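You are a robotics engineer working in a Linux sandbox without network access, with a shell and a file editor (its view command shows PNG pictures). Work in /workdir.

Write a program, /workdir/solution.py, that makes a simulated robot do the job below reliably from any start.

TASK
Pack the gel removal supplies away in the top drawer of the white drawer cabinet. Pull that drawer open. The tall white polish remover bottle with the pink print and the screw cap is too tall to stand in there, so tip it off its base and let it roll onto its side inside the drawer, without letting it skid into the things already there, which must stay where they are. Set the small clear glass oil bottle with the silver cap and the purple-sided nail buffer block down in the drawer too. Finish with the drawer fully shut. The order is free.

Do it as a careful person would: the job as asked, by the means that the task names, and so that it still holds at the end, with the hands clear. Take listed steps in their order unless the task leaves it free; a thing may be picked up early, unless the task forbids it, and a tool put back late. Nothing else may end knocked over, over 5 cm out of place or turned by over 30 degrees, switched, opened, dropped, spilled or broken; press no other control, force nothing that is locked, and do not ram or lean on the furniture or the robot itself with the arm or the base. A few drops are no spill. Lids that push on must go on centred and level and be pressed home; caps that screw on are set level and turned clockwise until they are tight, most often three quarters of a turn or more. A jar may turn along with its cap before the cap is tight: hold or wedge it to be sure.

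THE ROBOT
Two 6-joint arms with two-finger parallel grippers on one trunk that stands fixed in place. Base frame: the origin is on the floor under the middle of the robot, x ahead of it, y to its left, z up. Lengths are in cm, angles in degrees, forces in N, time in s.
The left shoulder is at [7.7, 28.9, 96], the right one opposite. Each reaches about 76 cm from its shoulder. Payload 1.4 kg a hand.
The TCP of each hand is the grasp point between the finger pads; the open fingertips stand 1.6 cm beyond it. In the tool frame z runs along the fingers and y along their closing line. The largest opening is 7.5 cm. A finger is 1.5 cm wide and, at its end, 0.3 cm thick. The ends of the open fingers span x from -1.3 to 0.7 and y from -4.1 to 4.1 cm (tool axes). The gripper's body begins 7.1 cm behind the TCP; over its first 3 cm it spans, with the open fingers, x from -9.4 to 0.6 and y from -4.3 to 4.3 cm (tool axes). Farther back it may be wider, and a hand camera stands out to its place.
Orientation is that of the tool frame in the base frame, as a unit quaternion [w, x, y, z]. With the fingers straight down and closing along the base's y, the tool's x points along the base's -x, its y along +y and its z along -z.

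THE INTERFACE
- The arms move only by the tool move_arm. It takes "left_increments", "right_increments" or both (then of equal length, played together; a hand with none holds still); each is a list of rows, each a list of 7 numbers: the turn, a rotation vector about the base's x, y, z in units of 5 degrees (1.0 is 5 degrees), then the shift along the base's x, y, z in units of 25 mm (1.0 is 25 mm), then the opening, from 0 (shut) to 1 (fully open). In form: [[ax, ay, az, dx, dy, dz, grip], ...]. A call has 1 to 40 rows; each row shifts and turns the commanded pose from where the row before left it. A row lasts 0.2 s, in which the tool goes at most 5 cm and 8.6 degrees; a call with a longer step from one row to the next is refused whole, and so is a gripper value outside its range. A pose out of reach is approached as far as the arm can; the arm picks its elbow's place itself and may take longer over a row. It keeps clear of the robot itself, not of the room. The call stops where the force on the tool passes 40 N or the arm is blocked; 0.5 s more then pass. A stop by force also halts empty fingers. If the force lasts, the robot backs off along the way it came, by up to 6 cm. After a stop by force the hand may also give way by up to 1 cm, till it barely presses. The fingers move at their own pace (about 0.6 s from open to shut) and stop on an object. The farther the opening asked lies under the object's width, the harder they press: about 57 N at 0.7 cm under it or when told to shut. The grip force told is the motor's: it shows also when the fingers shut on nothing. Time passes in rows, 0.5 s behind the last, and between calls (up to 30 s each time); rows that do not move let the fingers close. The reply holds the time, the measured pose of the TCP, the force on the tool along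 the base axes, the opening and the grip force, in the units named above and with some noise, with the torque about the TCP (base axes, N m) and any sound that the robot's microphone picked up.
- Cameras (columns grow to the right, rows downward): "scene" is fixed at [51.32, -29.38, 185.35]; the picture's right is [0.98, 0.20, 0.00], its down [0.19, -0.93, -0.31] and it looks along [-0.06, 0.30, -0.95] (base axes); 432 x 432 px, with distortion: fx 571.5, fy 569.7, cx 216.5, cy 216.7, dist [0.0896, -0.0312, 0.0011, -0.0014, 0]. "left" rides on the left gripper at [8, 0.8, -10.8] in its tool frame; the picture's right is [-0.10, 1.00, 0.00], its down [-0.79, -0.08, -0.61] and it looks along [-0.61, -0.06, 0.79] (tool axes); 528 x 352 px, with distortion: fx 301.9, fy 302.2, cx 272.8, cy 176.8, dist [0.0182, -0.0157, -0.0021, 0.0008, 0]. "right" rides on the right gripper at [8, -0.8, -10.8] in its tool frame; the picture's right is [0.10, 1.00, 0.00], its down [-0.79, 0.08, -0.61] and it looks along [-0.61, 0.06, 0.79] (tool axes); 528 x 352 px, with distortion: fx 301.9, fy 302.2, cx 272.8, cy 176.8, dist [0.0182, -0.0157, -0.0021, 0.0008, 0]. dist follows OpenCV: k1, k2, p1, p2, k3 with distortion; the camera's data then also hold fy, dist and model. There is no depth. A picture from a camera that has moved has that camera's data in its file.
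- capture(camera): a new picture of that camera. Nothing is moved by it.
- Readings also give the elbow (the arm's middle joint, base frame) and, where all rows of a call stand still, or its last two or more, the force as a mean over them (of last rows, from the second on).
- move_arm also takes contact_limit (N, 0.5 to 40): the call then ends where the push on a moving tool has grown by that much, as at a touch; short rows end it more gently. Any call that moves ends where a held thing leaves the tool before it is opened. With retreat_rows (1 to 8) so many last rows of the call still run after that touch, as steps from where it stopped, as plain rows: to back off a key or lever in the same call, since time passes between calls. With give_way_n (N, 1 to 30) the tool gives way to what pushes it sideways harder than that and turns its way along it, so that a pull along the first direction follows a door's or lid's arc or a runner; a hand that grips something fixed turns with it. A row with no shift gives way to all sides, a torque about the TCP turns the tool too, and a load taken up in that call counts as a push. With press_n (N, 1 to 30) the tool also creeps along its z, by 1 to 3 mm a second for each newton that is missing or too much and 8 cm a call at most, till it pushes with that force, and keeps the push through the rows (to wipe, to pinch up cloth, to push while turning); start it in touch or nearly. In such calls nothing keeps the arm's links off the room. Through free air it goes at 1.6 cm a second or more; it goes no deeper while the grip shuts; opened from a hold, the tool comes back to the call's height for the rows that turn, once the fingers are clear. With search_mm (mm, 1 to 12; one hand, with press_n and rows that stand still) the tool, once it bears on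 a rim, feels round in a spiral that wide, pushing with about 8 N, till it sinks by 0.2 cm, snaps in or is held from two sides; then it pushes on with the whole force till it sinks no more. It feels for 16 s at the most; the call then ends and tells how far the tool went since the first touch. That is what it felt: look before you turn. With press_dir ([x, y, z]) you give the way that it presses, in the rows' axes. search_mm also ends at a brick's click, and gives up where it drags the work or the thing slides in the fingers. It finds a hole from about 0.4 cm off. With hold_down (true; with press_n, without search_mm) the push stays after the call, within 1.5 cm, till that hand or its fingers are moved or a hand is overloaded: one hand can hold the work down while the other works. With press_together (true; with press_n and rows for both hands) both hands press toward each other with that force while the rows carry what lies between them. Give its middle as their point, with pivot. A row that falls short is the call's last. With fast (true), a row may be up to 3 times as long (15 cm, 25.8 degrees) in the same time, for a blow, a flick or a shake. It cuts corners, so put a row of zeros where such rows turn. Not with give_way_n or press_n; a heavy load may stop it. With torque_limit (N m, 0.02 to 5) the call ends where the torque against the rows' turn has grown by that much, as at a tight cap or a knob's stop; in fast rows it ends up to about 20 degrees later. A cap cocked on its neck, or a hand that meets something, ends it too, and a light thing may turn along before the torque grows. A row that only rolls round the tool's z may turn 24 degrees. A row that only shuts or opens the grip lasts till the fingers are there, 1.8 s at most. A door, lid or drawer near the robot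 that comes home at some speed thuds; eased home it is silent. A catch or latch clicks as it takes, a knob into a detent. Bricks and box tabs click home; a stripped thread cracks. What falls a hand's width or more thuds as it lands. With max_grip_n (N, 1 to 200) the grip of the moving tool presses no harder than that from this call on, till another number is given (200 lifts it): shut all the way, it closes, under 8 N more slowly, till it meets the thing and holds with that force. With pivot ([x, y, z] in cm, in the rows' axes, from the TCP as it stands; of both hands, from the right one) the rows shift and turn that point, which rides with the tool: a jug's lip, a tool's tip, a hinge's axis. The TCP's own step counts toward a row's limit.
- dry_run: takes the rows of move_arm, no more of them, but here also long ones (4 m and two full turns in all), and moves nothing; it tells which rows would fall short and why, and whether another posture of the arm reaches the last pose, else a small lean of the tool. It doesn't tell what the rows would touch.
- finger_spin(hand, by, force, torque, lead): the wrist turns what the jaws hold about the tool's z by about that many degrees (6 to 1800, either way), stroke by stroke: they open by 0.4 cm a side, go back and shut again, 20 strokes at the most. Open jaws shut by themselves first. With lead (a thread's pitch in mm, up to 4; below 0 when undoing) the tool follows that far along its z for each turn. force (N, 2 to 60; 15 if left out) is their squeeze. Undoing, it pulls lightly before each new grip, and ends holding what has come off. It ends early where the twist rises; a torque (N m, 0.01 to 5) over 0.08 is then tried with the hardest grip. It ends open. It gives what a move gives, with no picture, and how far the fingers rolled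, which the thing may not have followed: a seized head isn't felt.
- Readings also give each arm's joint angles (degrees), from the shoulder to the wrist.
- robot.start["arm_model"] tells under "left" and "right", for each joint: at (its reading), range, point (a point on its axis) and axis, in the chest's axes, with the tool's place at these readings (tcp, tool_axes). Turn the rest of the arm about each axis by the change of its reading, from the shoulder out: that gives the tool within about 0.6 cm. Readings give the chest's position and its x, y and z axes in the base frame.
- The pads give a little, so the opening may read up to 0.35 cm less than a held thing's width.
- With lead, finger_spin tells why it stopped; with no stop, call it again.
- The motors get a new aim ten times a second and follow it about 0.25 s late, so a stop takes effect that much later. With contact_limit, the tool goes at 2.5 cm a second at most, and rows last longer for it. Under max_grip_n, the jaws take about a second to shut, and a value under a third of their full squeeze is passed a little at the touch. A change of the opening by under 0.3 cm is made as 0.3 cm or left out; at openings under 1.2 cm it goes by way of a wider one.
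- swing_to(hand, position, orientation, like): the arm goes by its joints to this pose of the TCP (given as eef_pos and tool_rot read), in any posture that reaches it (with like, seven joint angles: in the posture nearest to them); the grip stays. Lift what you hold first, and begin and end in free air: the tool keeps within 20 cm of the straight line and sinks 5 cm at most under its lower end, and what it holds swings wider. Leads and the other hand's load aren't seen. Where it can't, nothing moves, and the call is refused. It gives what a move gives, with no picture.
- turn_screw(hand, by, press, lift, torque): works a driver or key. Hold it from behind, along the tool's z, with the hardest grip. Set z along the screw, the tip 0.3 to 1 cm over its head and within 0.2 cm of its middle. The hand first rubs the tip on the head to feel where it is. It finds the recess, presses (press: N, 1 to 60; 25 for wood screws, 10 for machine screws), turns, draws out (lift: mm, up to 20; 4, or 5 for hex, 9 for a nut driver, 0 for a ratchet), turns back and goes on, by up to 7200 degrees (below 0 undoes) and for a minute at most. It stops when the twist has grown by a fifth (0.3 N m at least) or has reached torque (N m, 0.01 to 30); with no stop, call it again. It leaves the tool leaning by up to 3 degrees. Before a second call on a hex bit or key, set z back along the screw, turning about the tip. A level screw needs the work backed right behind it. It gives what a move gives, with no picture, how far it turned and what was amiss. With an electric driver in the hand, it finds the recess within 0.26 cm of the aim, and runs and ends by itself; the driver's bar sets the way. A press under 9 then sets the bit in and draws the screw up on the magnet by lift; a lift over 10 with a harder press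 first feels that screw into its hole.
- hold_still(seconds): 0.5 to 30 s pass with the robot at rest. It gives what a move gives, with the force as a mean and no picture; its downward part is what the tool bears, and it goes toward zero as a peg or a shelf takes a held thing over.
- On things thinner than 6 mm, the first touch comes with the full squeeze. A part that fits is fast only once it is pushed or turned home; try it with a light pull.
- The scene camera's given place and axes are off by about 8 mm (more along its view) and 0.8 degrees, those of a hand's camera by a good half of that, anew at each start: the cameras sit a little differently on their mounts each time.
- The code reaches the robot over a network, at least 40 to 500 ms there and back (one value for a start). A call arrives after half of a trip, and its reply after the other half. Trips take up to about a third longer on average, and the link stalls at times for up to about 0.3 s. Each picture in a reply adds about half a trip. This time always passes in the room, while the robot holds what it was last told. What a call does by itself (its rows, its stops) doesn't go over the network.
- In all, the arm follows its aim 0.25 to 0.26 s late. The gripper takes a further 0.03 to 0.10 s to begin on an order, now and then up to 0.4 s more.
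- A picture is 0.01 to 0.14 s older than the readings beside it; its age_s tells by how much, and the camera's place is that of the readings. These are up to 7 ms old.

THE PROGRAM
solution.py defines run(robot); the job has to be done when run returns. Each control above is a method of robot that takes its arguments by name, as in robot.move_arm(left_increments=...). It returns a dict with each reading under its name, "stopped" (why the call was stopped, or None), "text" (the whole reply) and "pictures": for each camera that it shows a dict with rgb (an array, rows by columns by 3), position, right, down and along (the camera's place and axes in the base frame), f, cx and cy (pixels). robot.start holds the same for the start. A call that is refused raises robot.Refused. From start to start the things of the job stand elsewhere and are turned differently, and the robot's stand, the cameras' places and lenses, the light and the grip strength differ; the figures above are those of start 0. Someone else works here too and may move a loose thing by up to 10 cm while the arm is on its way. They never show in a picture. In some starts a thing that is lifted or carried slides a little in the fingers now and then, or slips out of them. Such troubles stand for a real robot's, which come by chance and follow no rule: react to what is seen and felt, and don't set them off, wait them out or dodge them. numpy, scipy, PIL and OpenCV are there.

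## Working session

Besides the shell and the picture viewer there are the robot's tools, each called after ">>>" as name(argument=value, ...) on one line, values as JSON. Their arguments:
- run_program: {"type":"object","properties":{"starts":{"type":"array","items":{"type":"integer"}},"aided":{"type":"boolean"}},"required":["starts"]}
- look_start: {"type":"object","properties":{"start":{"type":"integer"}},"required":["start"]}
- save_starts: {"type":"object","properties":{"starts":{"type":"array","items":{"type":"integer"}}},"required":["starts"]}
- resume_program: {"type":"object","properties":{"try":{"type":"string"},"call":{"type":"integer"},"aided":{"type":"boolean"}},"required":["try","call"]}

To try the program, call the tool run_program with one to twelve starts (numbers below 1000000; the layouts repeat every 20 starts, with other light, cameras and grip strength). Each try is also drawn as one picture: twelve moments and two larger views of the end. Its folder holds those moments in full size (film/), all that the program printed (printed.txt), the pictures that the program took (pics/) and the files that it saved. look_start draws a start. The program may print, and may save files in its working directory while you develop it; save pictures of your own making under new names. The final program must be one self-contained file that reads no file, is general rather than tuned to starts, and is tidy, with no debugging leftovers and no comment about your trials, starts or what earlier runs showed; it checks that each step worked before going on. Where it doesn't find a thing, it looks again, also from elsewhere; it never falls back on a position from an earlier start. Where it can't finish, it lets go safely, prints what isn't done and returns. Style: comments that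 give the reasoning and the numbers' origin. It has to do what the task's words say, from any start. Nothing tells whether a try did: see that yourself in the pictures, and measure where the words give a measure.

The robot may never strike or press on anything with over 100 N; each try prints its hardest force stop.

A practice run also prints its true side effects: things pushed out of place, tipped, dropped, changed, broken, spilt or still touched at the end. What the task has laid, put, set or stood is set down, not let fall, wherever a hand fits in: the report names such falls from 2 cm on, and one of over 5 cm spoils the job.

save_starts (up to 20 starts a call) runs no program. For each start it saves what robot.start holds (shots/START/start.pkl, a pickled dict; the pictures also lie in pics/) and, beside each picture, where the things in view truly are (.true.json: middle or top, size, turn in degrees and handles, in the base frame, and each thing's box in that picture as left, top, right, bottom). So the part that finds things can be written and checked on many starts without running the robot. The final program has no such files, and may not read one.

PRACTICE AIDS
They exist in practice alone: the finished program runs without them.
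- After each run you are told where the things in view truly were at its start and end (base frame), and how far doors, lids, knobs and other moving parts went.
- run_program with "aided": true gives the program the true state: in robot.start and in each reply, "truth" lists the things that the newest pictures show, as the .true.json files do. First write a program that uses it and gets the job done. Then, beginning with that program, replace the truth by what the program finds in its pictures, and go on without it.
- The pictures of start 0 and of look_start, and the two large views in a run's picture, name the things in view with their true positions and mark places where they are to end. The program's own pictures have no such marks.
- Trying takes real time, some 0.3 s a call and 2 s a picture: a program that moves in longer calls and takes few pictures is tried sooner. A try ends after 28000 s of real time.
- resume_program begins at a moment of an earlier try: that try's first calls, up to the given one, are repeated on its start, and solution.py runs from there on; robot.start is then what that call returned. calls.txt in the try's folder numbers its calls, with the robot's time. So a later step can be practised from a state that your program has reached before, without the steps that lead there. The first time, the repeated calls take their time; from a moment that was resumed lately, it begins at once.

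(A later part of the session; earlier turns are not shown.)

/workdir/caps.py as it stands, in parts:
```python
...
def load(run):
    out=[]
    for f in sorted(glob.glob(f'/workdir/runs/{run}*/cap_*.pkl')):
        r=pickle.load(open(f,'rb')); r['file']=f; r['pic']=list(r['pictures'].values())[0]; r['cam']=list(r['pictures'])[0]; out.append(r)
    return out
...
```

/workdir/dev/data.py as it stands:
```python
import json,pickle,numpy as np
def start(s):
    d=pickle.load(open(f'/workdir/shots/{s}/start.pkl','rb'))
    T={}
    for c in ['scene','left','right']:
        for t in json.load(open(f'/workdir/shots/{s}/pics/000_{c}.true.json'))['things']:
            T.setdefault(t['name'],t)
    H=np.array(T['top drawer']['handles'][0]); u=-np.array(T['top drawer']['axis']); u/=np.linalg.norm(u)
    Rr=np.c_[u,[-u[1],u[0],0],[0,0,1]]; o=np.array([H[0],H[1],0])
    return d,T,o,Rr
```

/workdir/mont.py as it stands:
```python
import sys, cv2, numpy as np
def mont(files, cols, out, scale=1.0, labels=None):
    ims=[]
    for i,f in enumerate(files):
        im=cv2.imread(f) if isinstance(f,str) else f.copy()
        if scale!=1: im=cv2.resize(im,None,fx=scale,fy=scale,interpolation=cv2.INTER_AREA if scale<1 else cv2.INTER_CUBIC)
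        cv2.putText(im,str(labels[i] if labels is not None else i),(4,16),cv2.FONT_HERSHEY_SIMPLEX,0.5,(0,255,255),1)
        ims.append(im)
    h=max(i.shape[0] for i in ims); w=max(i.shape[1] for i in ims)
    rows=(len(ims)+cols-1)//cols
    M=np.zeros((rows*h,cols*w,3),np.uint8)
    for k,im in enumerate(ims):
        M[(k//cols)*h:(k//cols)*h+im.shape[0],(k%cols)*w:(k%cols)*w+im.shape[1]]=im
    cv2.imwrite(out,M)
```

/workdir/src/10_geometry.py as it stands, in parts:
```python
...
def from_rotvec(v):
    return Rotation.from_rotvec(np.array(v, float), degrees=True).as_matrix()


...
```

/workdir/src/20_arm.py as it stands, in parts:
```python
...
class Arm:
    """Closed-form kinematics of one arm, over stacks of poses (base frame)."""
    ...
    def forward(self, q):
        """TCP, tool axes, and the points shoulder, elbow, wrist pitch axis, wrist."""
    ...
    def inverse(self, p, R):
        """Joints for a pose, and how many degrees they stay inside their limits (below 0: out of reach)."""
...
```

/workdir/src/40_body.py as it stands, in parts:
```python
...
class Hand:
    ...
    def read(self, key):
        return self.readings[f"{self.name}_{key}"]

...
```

>>> run_program(starts=[0,1,2], aided=true)

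```text
start 0: the program ran to its end; ended at 185 s after 78 calls; force stops 0; side effects: none; picture: runs/006_start0/film.png
truly, at the start (base frame, cm): top drawer middle [83.5, -18.0, 58.9], slid to 0.0 (shut 0.0, open 41.5); polish remover bottle middle [56.3, 26.4, 82.6], turned 173.0 degrees; cuticle oil bottle middle [48.0, 26.7, 78.6], turned -90.0 degrees; nail buffer middle [43.4, 18.3, 76.6], turned -159.0 degrees; oil brush cap middle [48.0, 26.7, 80.2], turned -90.0 degrees; lid middle [56.3, 26.4, 88.7], turned 173.0 degrees; desk towel middle [69.9, 14.1, 76.3], its own corners [[64.6, 19.6, 76.1], [64.4, 19.1, 76.3], [64.6, 19.0, 76.5], [65.0, 19.4, 76.6]], 28% lying open; lint-free wipe middle [66.9, 26.1, 76.1], its own corners [[64.2, 29.9, 76.1], [63.6, 23.9, 76.2], [69.5, 22.4, 76.1], [70.1, 28.4, 76.2]], 100% lying open
truly, at the end (base frame, cm): top drawer middle [83.5, -18.0, 58.9], slid to 0.0 (shut 0.0, open 41.5); polish remover bottle middle [56.3, 26.4, 82.6], turned 173.0 degrees; cuticle oil bottle middle [48.0, 26.7, 78.6], turned -90.0 degrees; nail buffer middle [43.4, 18.3, 76.6], turned -159.0 degrees; lid middle [56.3, 26.4, 88.7], turned 173.0 degrees; lint-free wipe middle [68.5, 34.8, 76.1], its own corners [[64.7, 37.4, 76.1], [66.2, 31.5, 76.1], [72.2, 32.1, 76.1], [70.8, 38.0, 76.1]], 100% lying open; lint-free wipe middle [66.9, 26.1, 76.1], its own corners [[64.2, 29.9, 76.1], [63.6, 23.9, 76.2], [69.5, 22.4, 76.1], [70.1, 28.4, 76.2]], 100% lying open; oil brush cap middle [48.0, 26.7, 80.2], turned -90.0 degrees; sanding bit middle [76.3, 22.5, 77.6], turned to 0.0 degrees (shut 0.0, open 360.0); glass dish middle [84.0, 38.0, 77.5], turned -90.0 degrees; swatch stick middle [70.5, 50.3,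 76.5], turned 86.0 degrees; swatch tray middle [73.0, 50.5, 76.4], turned -90.0 degrees; swatch stick middle [73.2, 50.5, 76.5], turned 91.0 degrees; swatch stick middle [75.9, 50.3, 76.5], turned 88.0 degrees; nail drill handpiece middle [83.9, 22.5, 77.6], turned -90.0 degrees; handpiece rest middle [84.0, 22.5, 76.9], turned -90.0 degrees
truly, parts that move: top drawer slides from 0 (shut) to 415 (open) mm: 0 at the start, 0 to 0 on the way, 0 at the end; sanding bit turns from 0 (shut) to 360 (open) degrees: 0 at the start, 0 to 0 on the way, 0 at the end
[array([ 41.10606454,  42.76392283, 101.84650622]), array([ 41.10606454, -42.78392283, 101.84650622])]
[array([ 55.43853732,  34.31443667, 104.32200167]), array([ 55.43853732, -34.33443667, 104.32200167])]
[array([ 65.87327084,  40.75434976, 107.09797862]), array([ 65.87327084, -40.77434976, 107.09797862])]

start 1: the program ran to its end; ended at 179 s after 78 calls; force stops 0; side effects: none; picture: runs/006_start1/film.png
truly, at the start (base frame, cm): top drawer middle [83.5, -18.0, 58.9], slid to 0.0 (shut 0.0, open 41.5); polish remover bottle middle [61.9, 33.4, 82.6], turned -100.0 degrees; cuticle oil bottle middle [48.0, 36.8, 78.6], turned -90.0 degrees; nail buffer middle [42.3, 31.9, 76.6], turned 78.0 degrees; oil brush cap middle [48.0, 36.8, 80.2], turned -90.0 degrees; lid middle [61.9, 33.4, 88.7], turned -100.0 degrees
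truly, at the end (base frame, cm): top drawer middle [83.5, -18.0, 58.9], slid to 0.0 (shut 0.0, open 41.5); polish remover bottle middle [61.9, 33.4, 82.6], turned -100.0 degrees; cuticle oil bottle middle [48.0, 36.8, 78.6], turned -90.0 degrees; nail buffer middle [42.3, 31.9, 76.6], turned 78.0 degrees; lid middle [61.9, 33.4, 88.7], turned -100.0 degrees; oil brush cap middle [48.0, 36.8, 80.2], turned -90.0 degrees; lint-free wipe middle [68.5, 34.8, 76.1], its own corners [[64.7, 37.4, 76.1], [66.2, 31.5, 76.1], [72.2, 32.1, 76.1], [70.8, 38.0, 76.1]], 100% lying open; lint-free wipe middle [66.9, 26.1, 76.1], its own corners [[64.2, 29.9, 76.1], [63.6, 23.9, 76.2], [69.5, 22.4, 76.1], [70.1, 28.4, 76.2]], 100% lying open; sanding bit middle [76.3, 22.5, 77.6], turned to 0.0 degrees (shut 0.0, open 360.0); glass dish middle [84.0, 38.0, 77.5], turned -90.0 degrees; swatch stick middle [70.5, 50.3, 76.5], turned 86.0 degrees; swatch tray middle [73.0, 50.5, 76.4], turned -90.0 degrees; nail drill handpiece middle [83.9, 22.5, 77.6], turned -90.0 degrees; handpiece rest middle [84.0, 22.5, 76.9], turned -90.0 degrees; swatch stick middle [78.6, 50.5, 76.5], turned 93.0 degrees; desk towel middle [69.9, 14.1, 76.3], its own corners [[64.6, 19.6, 76.1], [64.4, 19.1, 76.3], [64.6, 19.0, 76.5], [65.0, 19.4, 76.6]], 28% lying open
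truly, parts that move: top drawer slides from 0 (shut) to 415 (open) mm: 0 at the start, 0 to 0 on the way, 0 at the end; sanding bit turns from 0 (shut) to 360 (open) degrees: 0 at the start, 0 to 0 on the way, 0 at the end
[array([ 41.09606454,  42.77392283, 101.84650622]), array([ 41.09606454, -42.77392283, 101.84650622])]
[array([ 55.42853732,  34.32443667, 104.32200167]), array([ 55.42853732, -34.32443667, 104.32200167])]
[array([ 65.86327084,  40.76434976, 107.09797862]), array([ 65.86327084, -40.76434976, 107.09797862])]

start 2: the program ran to its end; ended at 178 s after 78 calls; force stops 0; side effects: none; picture: runs/006_start2/film.png
truly, at the start (base frame, cm): top drawer middle [83.5, -13.0, 58.9], slid to 0.0 (shut 0.0, open 41.5); polish remover bottle middle [50.9, 16.7, 82.6], turned -157.0 degrees; cuticle oil bottle middle [48.0, 24.5, 78.6], turned -90.0 degrees; nail buffer middle [38.7, 21.5, 76.6], turned 168.0 degrees; lid middle [50.9, 16.7, 88.7], turned -157.0 degrees; oil brush cap middle [48.0, 24.5, 80.2], turned -90.0 degrees
truly, at the end (base frame, cm): top drawer middle [83.5, -13.0, 58.9], slid to 0.0 (shut 0.0, open 41.5); polish remover bottle middle [50.9, 16.7, 82.6], turned -157.0 degrees; cuticle oil bottle middle [48.0, 24.5, 78.6], turned -90.0 degrees; nail buffer middle [38.7, 21.5, 76.6], turned 168.0 degrees; lid middle [50.9, 16.7, 88.7], turned -157.0 degrees; lint-free wipe middle [68.5, 39.8, 76.1], its own corners [[64.7, 42.4, 76.1], [66.2, 36.5, 76.1], [72.2, 37.1, 76.1], [70.8, 43.0, 76.1]], 100% lying open; desk towel middle [69.9, 19.1, 76.3], its own corners [[64.6, 24.6, 76.1], [64.4, 24.1, 76.3], [64.6, 24.0, 76.5], [65.0, 24.4, 76.6]], 28% lying open; nail drill handpiece middle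 [83.9, 27.5, 77.6], turned -90.0 degrees; handpiece rest middle [84.0, 27.5, 76.9], turned -90.0 degrees; swatch stick middle [70.5, 55.3, 76.5], turned 86.0 degrees; swatch tray middle [73.0, 55.5, 76.4], turned -90.0 degrees; swatch stick middle [73.2, 55.5, 76.5], turned 91.0 degrees; swatch stick middle [75.9, 55.3, 76.5], turned 88.0 degrees; gel cleanser bottle trigger middle [103.9, -27.2, 86.0], turned to -0.0 degrees (shut 0.0, open 20.0)
truly, parts that move: top drawer slides from 0 (shut) to 415 (open) mm: 0 at the start, 0 to 0 on the way, 0 at the end; sanding bit turns from 0 (shut) to 360 (open) degrees: 0 at the start, 0 to 0 on the way, 0 at the end; gel cleanser bottle trigger turns from 0 (shut) to 20 (open) degrees: -0 at the start, -0 to -0 on the way, -0 at the end
[array([ 41.09606454,  42.77392283, 101.84650622]), array([ 41.09606454, -42.77392283, 101.84650622])]
[array([ 55.42853732,  34.32443667, 104.32200167]), array([ 55.42853732, -34.32443667, 104.32200167])]
[array([ 65.86327084,  40.76434976, 107.09797862]), array([ 65.86327084, -40.76434976, 107.09797862])]
```

```bash
cd /workdir && cat > dev/t9.py <<'E'
import pickle,numpy as np,cv2,sys
sys.path[:0]=['.']
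from mont import mont
from scipy.optimize import least_squares
np.set_printoptions(precision=2,suppress=True,linewidth=170)
ims=[]
for s in (0,1,2):
    L=pickle.load(open(f'runs/006_start{s}/log.pkl','rb'))
    for n in ('left','right'):
        l=[x for x in L if x[0]==n]; c=np.array([x[2] for x in l]); q=np.array([x[3] for x in l])
        lag=c-q; dq=np.diff(q,axis=0,prepend=q[:1])
        out=[]
        for j in range(6):
            im=np.full((200,260,3),255,np.uint8); cv2.line(im,(0,100),(260,100),(200,200,200)); cv2.line(im,(130,0),(130,200),(200,200,200))
            for k in range(1,len(l)):
                cv2.circle(im,(int(130+np.clip(dq[k,j],-6,6)*20),int(100-lag[k,j]*30)),2,[(255,0,0),(0,160,0),(0,0,255)][min((k-1)//26,2)],-1)
            ims.append(im)
            mv=np.abs(dq[:,j])>.5; mv[0]=False
            pl,mi=lag[mv&(dq[:,j]>0),j],lag[mv&(dq[:,j]<0),j]
            out.append([(pl.mean()-mi.mean())/2,(pl.mean()+mi.mean())/2,np.r_[pl-pl.mean(),mi-mi.mean()].std()])
        print(s,n,'d',np.array(out)[:,0],'sag',np.array(out)[:,1],'sd',np.array(out)[:,2])
mont(ims,6,'view/a.png')
E
python3 dev/t9.py
```

```text
0 left d [0.2  0.51 0.11 0.24 0.27 0.31] sag [ 0.08 -0.37  0.4  -0.12 -0.05  0.23] sd [0.11 0.29 0.55 0.33 0.22 0.16]
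0 right d [0.2  0.62 0.5  0.29 0.33 0.34] sag [-0.08  0.3  -1.09  0.52  0.05 -0.04] sd [0.12 0.32 0.84 0.56 0.25 0.16]
1 left d [0.24 0.65 0.08 0.24 0.23 0.33] sag [ 0.02 -0.18  0.19  0.02 -0.06  0.2 ] sd [0.1  0.32 0.46 0.37 0.23 0.19]
1 right d [0.24 0.64 0.46 0.38 0.31 0.29] sag [-0.06  0.25 -1.32  0.63  0.04  0.11] sd [0.11 0.41 0.89 0.54 0.22 0.17]
2 left d [0.17 0.59 0.02 0.14 0.31 0.33] sag [ 0.1  -0.12  0.1   0.09 -0.1   0.14] sd [0.09 0.43 0.49 0.43 0.23 0.17]
2 right d [0.19 0.58 0.43 0.41 0.34 0.32] sag [-0.05  0.26 -1.08  0.48  0.05 -0.03] sd [0.11 0.35 0.71 0.42 0.2  0.18]
```

View /workdir/view/a.png

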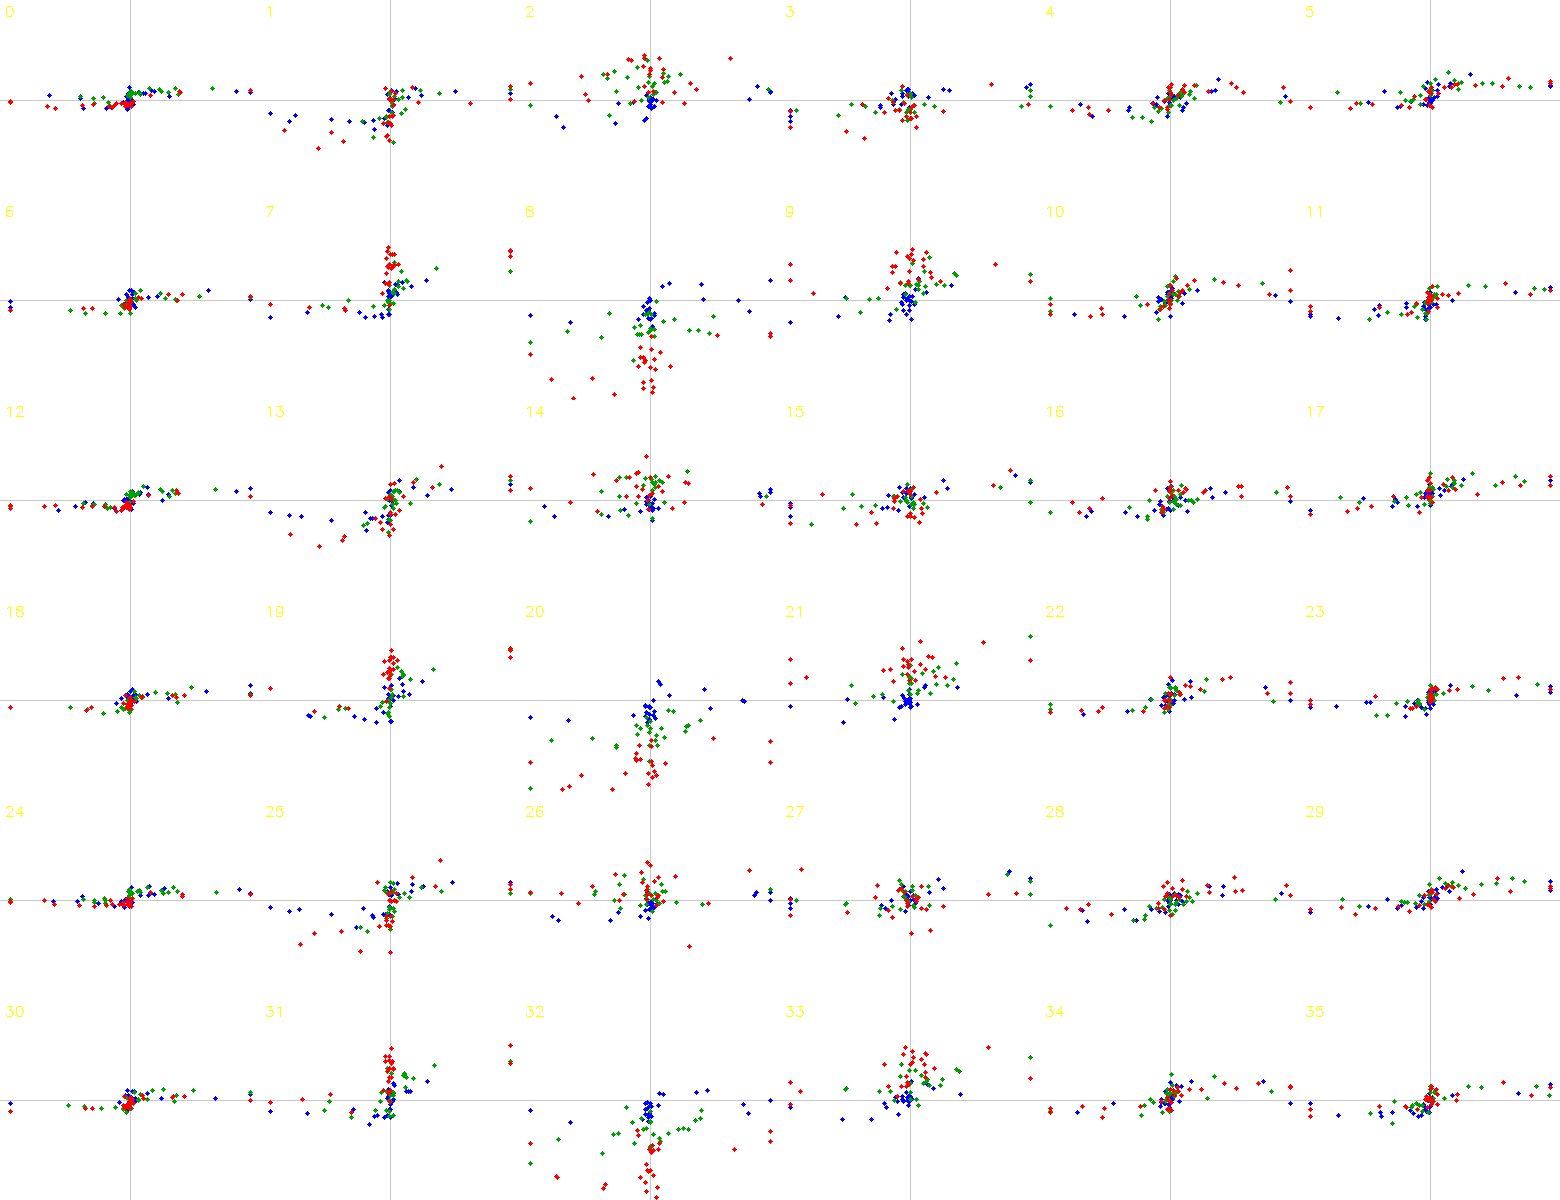

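```bash
cd /workdir && cat > dev/t10.py <<'E'
import pickle,numpy as np,cv2,sys
sys.path[:0]=['.','dev']
from data import start
exec(open('src/10_geometry.py').read()+open('src/20_arm.py').read())
np.set_printoptions(precision=2,suppress=True,linewidth=170)
for s in (0,1,2):
    L=pickle.load(open(f'runs/006_start{s}/log.pkl','rb')); d0=start(s)[0]
    for n in ('left','right'):
        arm=Arm(d0,n)
        l=[x for x in L if x[0]==n]; c=np.array([x[2] for x in l]); q=np.array([x[3] for x in l])
        P,R,_=arm.forward(c); Pq,Rq,_=arm.forward(q)
        def sim(x,load=True):
            cc=arm.inverse(P+x[:3],from_rotvec(x[3:6])@R)[0]
            pts=arm.forward(q); r=np.hypot(*(pts[2][3]-pts[2][0])[:,:2].T)/40; r2=np.hypot(*(pts[2][3]-pts[2][1])[:,:2].T)/25
            d=np.tile(x[6:12],(len(q),1)); 
            d[:,1]+=x[12]*(r-1); d[:,2]+=x[13]*(r2-1)
            sag=np.zeros_like(d); sag[:,1]=x[14]*r; sag[:,2]=x[15]*r2; sag[:,3]=x[16]
            pred=np.clip(q[:-1],(cc+sag-d)[1:],(cc+sag+d)[1:])
            return pred
        f=least_squares(lambda x:np.r_[(sim(x)-q[1:]).ravel(),x[12:]*.1],np.r_[np.zeros(6),np.full(6,.3),0,0,0,0,0],loss='soft_l1',f_scale=.2)
        x=f.x; pr=sim(x); e=arm.forward(pr)[0]-Pq[1:]
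        print(s,n,'off',x[:6],'d',x[6:12],'ld',x[12:14],'sag',x[14:],'\n   rms q',(pr-q[1:]).std(0),'tcp',e.std(0),'raw',(P-Pq).std(0))
E
python3 dev/t10.py
```

```text
0 left off [ 0.1  -0.04  0.1  -0.07  0.01  0.05] d [0.19 0.58 0.31 0.22 0.27 0.31] ld [0.5  0.02] sag [-0.    0.44 -0.4 ] 
   rms q [0.1  0.18 0.39 0.27 0.2  0.16] tcp [0.09 0.08 0.21] raw [0.16 0.18 0.45]
0 right off [-0.5   0.13 -0.38  0.01  0.6   0.07] d [ 0.21  0.64 -0.1   0.31  0.31  0.38] ld [0.33 2.47] sag [ 0.68 -0.96  0.11] 
   rms q [0.1  0.18 0.32 0.28 0.21 0.17] tcp [0.09 0.08 0.15] raw [0.15 0.15 0.47]
1 left off [ 0.05 -0.01  0.   -0.08  0.06  0.11] d [0.23 0.65 0.74 0.28 0.29 0.35] ld [ 0.74 -2.36] sag [-0.03  0.26 -0.38] 
   rms q [0.09 0.21 0.35 0.29 0.22 0.17] tcp [0.09 0.08 0.2 ] raw [0.16 0.19 0.51]
1 right off [-0.5   0.11 -0.32 -0.03  0.54  0.12] d [0.22 0.7  0.35 0.31 0.33 0.28] ld [ 0.25 -0.15] sag [ 0.75 -0.75 -0.1 ] 
   rms q [0.11 0.22 0.34 0.29 0.18 0.15] tcp [0.08 0.08 0.17] raw [0.16 0.16 0.46]
2 left off [ 0.03 -0.06  0.26  0.01  0.04  0.05] d [ 0.18  0.63 -0.12  0.25  0.28  0.32] ld [0.83 1.92] sag [-0.04  0.79 -0.88] 
   rms q [0.08 0.21 0.35 0.33 0.2  0.16] tcp [0.07 0.07 0.21] raw [0.16 0.16 0.49]
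2 right off [-0.44  0.12 -0.58  0.02  0.73  0.09] d [0.2  0.65 0.22 0.33 0.33 0.35] ld [0.38 0.23] sag [ 0.54 -0.98  0.24] 
   rms q [0.1  0.17 0.33 0.24 0.17 0.18] tcp [0.08 0.08 0.18] raw [0.15 0.15 0.48]
```

```bash
cd /workdir
python3 - <<'E'
from mont import mont
mont([f'shots/{s}/pics/000_scene.png' for s in range(20)],5,'view/a.png',scale=0.85)
E
```

```text
(no output)
```

View /workdir/view/a.png

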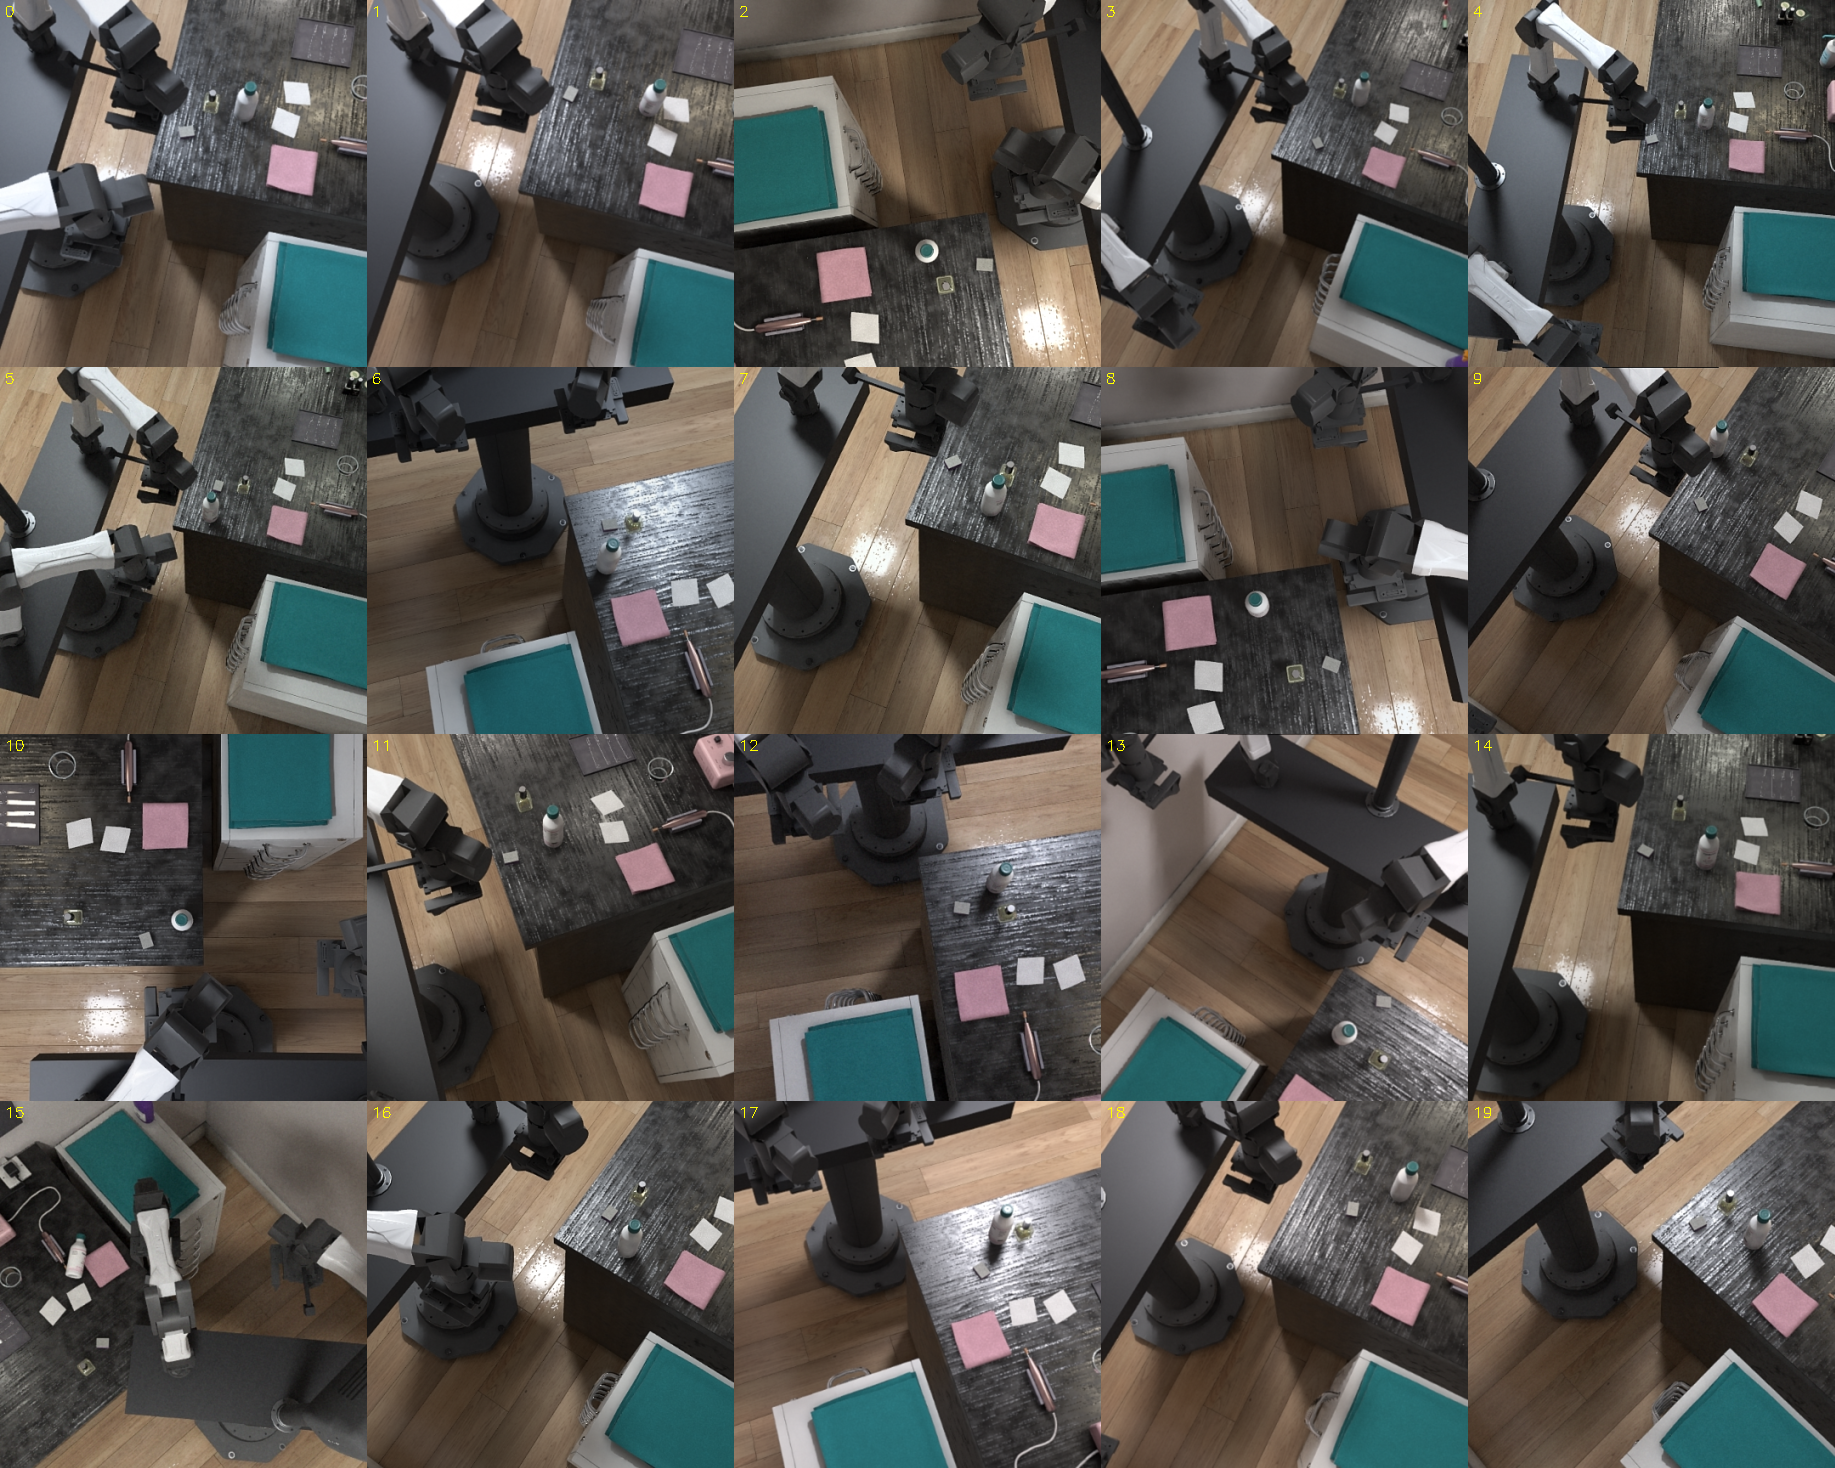

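>>> save_starts(starts=[20,21,22,23,24,25,26,27,28,29,30,31,32,33,34,35,36,37,38,39])

```text
shots/20: start.pkl, pics/000_scene.true.json, pics/000_right.true.json, pics/000_left.true.json
shots/21: start.pkl, pics/000_scene.true.json, pics/000_right.true.json, pics/000_left.true.json
shots/22: start.pkl, pics/000_scene.true.json, pics/000_right.true.json, pics/000_left.true.json
shots/23: start.pkl, pics/000_scene.true.json, pics/000_right.true.json, pics/000_left.true.json
shots/24: start.pkl, pics/000_scene.true.json, pics/000_right.true.json, pics/000_left.true.json
shots/25: start.pkl, pics/000_scene.true.json, pics/000_right.true.json, pics/000_left.true.json
shots/26: start.pkl, pics/000_scene.true.json, pics/000_right.true.json, pics/000_left.true.json
shots/27: start.pkl, pics/000_scene.true.json, pics/000_right.true.json, pics/000_left.true.json
shots/28: start.pkl, pics/000_scene.true.json, pics/000_right.true.json, pics/000_left.true.json
shots/29: start.pkl, pics/000_scene.true.json, pics/000_right.true.json, pics/000_left.true.json
shots/30: start.pkl, pics/000_scene.true.json, pics/000_right.true.json, pics/000_left.true.json
shots/31: start.pkl, pics/000_scene.true.json, pics/000_right.true.json, pics/000_left.true.json
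shots/32: start.pkl, pics/000_scene.true.json, pics/000_right.true.json, pics/000_left.true.json
shots/33: start.pkl, pics/000_scene.true.json, pics/000_right.true.json, pics/000_left.true.json
shots/34: start.pkl, pics/000_scene.true.json, pics/000_right.true.json, pics/000_left.true.json
shots/35: start.pkl, pics/000_scene.true.json, pics/000_right.true.json, pics/000_left.true.json
shots/36: start.pkl, pics/000_scene.true.json, pics/000_right.true.json, pics/000_left.true.json
shots/37: start.pkl, pics/000_scene.true.json, pics/000_right.true.json, pics/000_left.true.json
shots/38: start.pkl, pics/000_scene.true.json, pics/000_right.true.json, pics/000_left.true.json
shots/39: start.pkl, pics/000_scene.true.json, pics/000_right.true.json, pics/000_left.true.json
```

>>> save_starts(starts=[40,41,42,43,44,45,46,47,48,49,50,51,52,53,54,55,56,57,58,59])

```text
shots/40: start.pkl, pics/000_scene.true.json, pics/000_right.true.json, pics/000_left.true.json
shots/41: start.pkl, pics/000_scene.true.json, pics/000_right.true.json, pics/000_left.true.json
shots/42: start.pkl, pics/000_scene.true.json, pics/000_right.true.json, pics/000_left.true.json
shots/43: start.pkl, pics/000_scene.true.json, pics/000_right.true.json, pics/000_left.true.json
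shots/44: start.pkl, pics/000_scene.true.json, pics/000_right.true.json, pics/000_left.true.json
shots/45: start.pkl, pics/000_scene.true.json, pics/000_right.true.json, pics/000_left.true.json
shots/46: start.pkl, pics/000_scene.true.json, pics/000_right.true.json, pics/000_left.true.json
shots/47: start.pkl, pics/000_scene.true.json, pics/000_right.true.json, pics/000_left.true.json
shots/48: start.pkl, pics/000_scene.true.json, pics/000_right.true.json, pics/000_left.true.json
shots/49: start.pkl, pics/000_scene.true.json, pics/000_right.true.json, pics/000_left.true.json
shots/50: start.pkl, pics/000_scene.true.json, pics/000_right.true.json, pics/000_left.true.json
shots/51: start.pkl, pics/000_scene.true.json, pics/000_right.true.json, pics/000_left.true.json
shots/52: start.pkl, pics/000_scene.true.json, pics/000_right.true.json, pics/000_left.true.json
shots/53: start.pkl, pics/000_scene.true.json, pics/000_right.true.json, pics/000_left.true.json
shots/54: start.pkl, pics/000_scene.true.json, pics/000_right.true.json, pics/000_left.true.json
shots/55: start.pkl, pics/000_scene.true.json, pics/000_right.true.json, pics/000_left.true.json
shots/56: start.pkl, pics/000_scene.true.json, pics/000_right.true.json, pics/000_left.true.json
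shots/57: start.pkl, pics/000_scene.true.json, pics/000_right.true.json, pics/000_left.true.json
shots/58: start.pkl, pics/000_scene.true.json, pics/000_right.true.json, pics/000_left.true.json
shots/59: start.pkl, pics/000_scene.true.json, pics/000_right.true.json, pics/000_left.true.json
```

```bash
cd /workdir && python3 - <<'E'
import sys; sys.path[:0]=['dev','.']
from mont import mont
from data import start
import numpy as np
np.set_printoptions(precision=1,suppress=True,linewidth=170)
mont([f'shots/{s}/pics/000_scene.png' for s in range(20,40)],5,'view/a.png',scale=0.85,labels=list(range(20,40)))
for k in range(20):
  for s in (k,k+20,k+40):
    d,T,o,Rr=start(s)
    f=lambda n:((np.array(T[n]['centre'])-o)@Rr,T[n]['yaw'],T[n]['tilt']) if n in T else None
    if s<20 or k in(0,15): print(s,o[:2],round(np.degrees(np.arctan2(Rr[1,0],Rr[0,0]))),*f('polish remover bottle'),*f('cuticle oil bottle'),*f('nail buffer'),np.array(d['pictures']['scene']['position']),round(d['pictures']['scene']['f']))
E
```

```text
0 [ 64. -18.] 0 [-7.7 44.4 82.6] 173.0 0 [-16.   44.7  78.6] -90.0 0 [-20.6  36.3  76.6] -159.0 0 [ 51.3 -29.4 185.3] 572
20 [ 64. -18.] 0 [-7.7 44.4 82.6] 173.0 0 [-16.   44.7  78.6] -90.0 0 [-20.6  36.3  76.6] -159.0 0 [ 85.2 -42.2 217.7] 572
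40 [ 64. -18.] 0 [-7.7 44.4 82.6] 173.0 0 [-16.   44.7  78.6] -90.0 0 [-20.6  36.3  76.6] -159.0 0 [ 58.5 -27.6 184.4] 572
1 [ 64. -18.] 0 [-2.1 51.4 82.6] -100.0 0 [-16.   54.8  78.6] -90.0 0 [-21.7  49.9  76.6] 78.0 0 [ 51.1 -18.2 189.3] 572
2 [ 64. -13.] 0 [-13.1  29.7  82.6] -157.0 0 [-16.   37.5  78.6] -90.0 0 [-25.3  34.5  76.6] 168.0 0 [ 50.9  17.  185.8] 572
3 [59. -8.] 0 [-9.1 52.3 82.6] -180.0 0 [-16.   52.6  78.6] -90.0 0 [-15.6  31.7  76.6] 134.0 0 [ 63.6 -49.2 211.2] 572
4 [ 64. -13.] 0 [-7.8 42.3 82.6] -92.0 0 [-16.   45.2  78.6] -90.0 0 [-24.3  34.6  76.6] -158.0 0 [ 50.4 -51.1 212.7] 572
5 [64. -8.] 0 [-17.6  29.1  82.6] -38.0 0 [-9.7 41.  78.6] -90.0 0 [-17.5  39.5  76.6] -93.0 0 [ 57.1 -43.9 214.1] 572
6 [ 64. -13.] 0 [-7.8 28.3 82.6] -146.0 0 [-16.   37.3  78.6] -90.0 0 [-17.4  31.9  76.6] -95.0 0 [ 90.7  -7.3 184.9] 572
7 [64. -8.] 0 [-9.9 32.6 82.6] 136.0 0 [-8.7 41.  78.6] -90.0 0 [-22.1  40.8  76.6] 45.0 0 [ 54.9 -29.  181.3] 572
8 [ 64. -13.] 0 [-9.9 30.7 82.6] 171.0 0 [-16.   46.4  78.6] -90.0 0 [-24.1  45.6  76.6] 151.0 0 [ 50.4  30.8 185.8] 572
9 [64. -8.] 0 [-25.1  53.2  82.6] -96.0 0 [-16.   55.5  78.6] -90.0 0 [-20.   37.   76.6] 145.0 0 [ 55.8 -12.8 185.4] 503
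10 [ 64. -18.] 0 [-17.   27.9  82.6] -20.0 0 [-16.   54.   78.6] -90.0 0 [-21.7  36.7  76.6] -162.0 0 [ 44.7   6.3 191. ] 572
11 [ 69. -28.] 0 [-12.3  47.3  82.6] -99.0 0 [-16.   59.3  78.6] -90.0 0 [-24.   45.7  76.6] 174.0 0 [ 37.5 -37.9 183.6] 564
12 [ 64. -18.] 0 [-18.6  40.2  82.6] -27.0 0 [-11.   41.   78.6] -90.0 0 [-13.9  31.1  76.6] -107.0 0 [ 69.7  -1.2 187.6] 572
13 [64. -8.] 0 [-12.9  31.   82.6] 132.0 0 [-12.9  41.   78.6] -90.0 0 [-25.3  35.4  76.6] -63.0 0 [ 65.2  15.3 184.9] 510
14 [64. -8.] 0 [-7.6 39.3 82.6] 12.0 0 [-16.   53.8  78.6] -90.0 0 [-23.3  40.2  76.6] 155.0 0 [ 50.2 -41.1 178.8] 572
15 [54.4 29. ] 45 [12.8 36.7 78.4] -92.0 90 [-16.   55.2  78.6] -45.0 0 [-13.2  47.2  76.6] 94.0 0 [ -7.4  28.  219.8] 572
35 [54.4 29. ] 45 [12.8 36.7 78.4] -92.0 90 [-16.   55.2  78.6] -45.0 0 [-13.2  47.2  76.6] 94.0 0 [ 68.8  26.4 185.5] 555
55 [54.4 29. ] 45 [12.9 36.6 78.4] -92.0 90 [-16.   55.2  78.6] -45.0 0 [-13.2  47.2  76.6] 94.0 0 [ 20.8  27.8 185.5] 327
16 [64. -8.] 0 [-11.1  30.1  82.6] -143.0 0 [-16.   43.6  78.6] -90.0 0 [-19.6  35.8  76.6] 87.0 0 [ 66.  -27.4 185.2] 572
17 [ 64. -18.] 0 [-17.4  45.9  82.6] -12.0 0 [-16.   51.9  78.6] -90.0 0 [-9.7 38.5 76.6] -165.0 0 [ 92.5 -10.9 184.5] 572
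18 [ 64. -18.] 0 [-4.5 56.7 82.6] 180.0 0 [-16.   59.3  78.6] -90.0 0 [-13.3  47.2  76.6] 106.0 0 [ 59.1 -22.7 187.1] 556
19 [ 64. -18.] 0 [-9.5 39.  82.6] -110.0 0 [-20.   41.   78.6] -90.0 0 [-21.8  32.7  76.6] 74.0 0 [ 72.5 -29.8 182.7] 572
```

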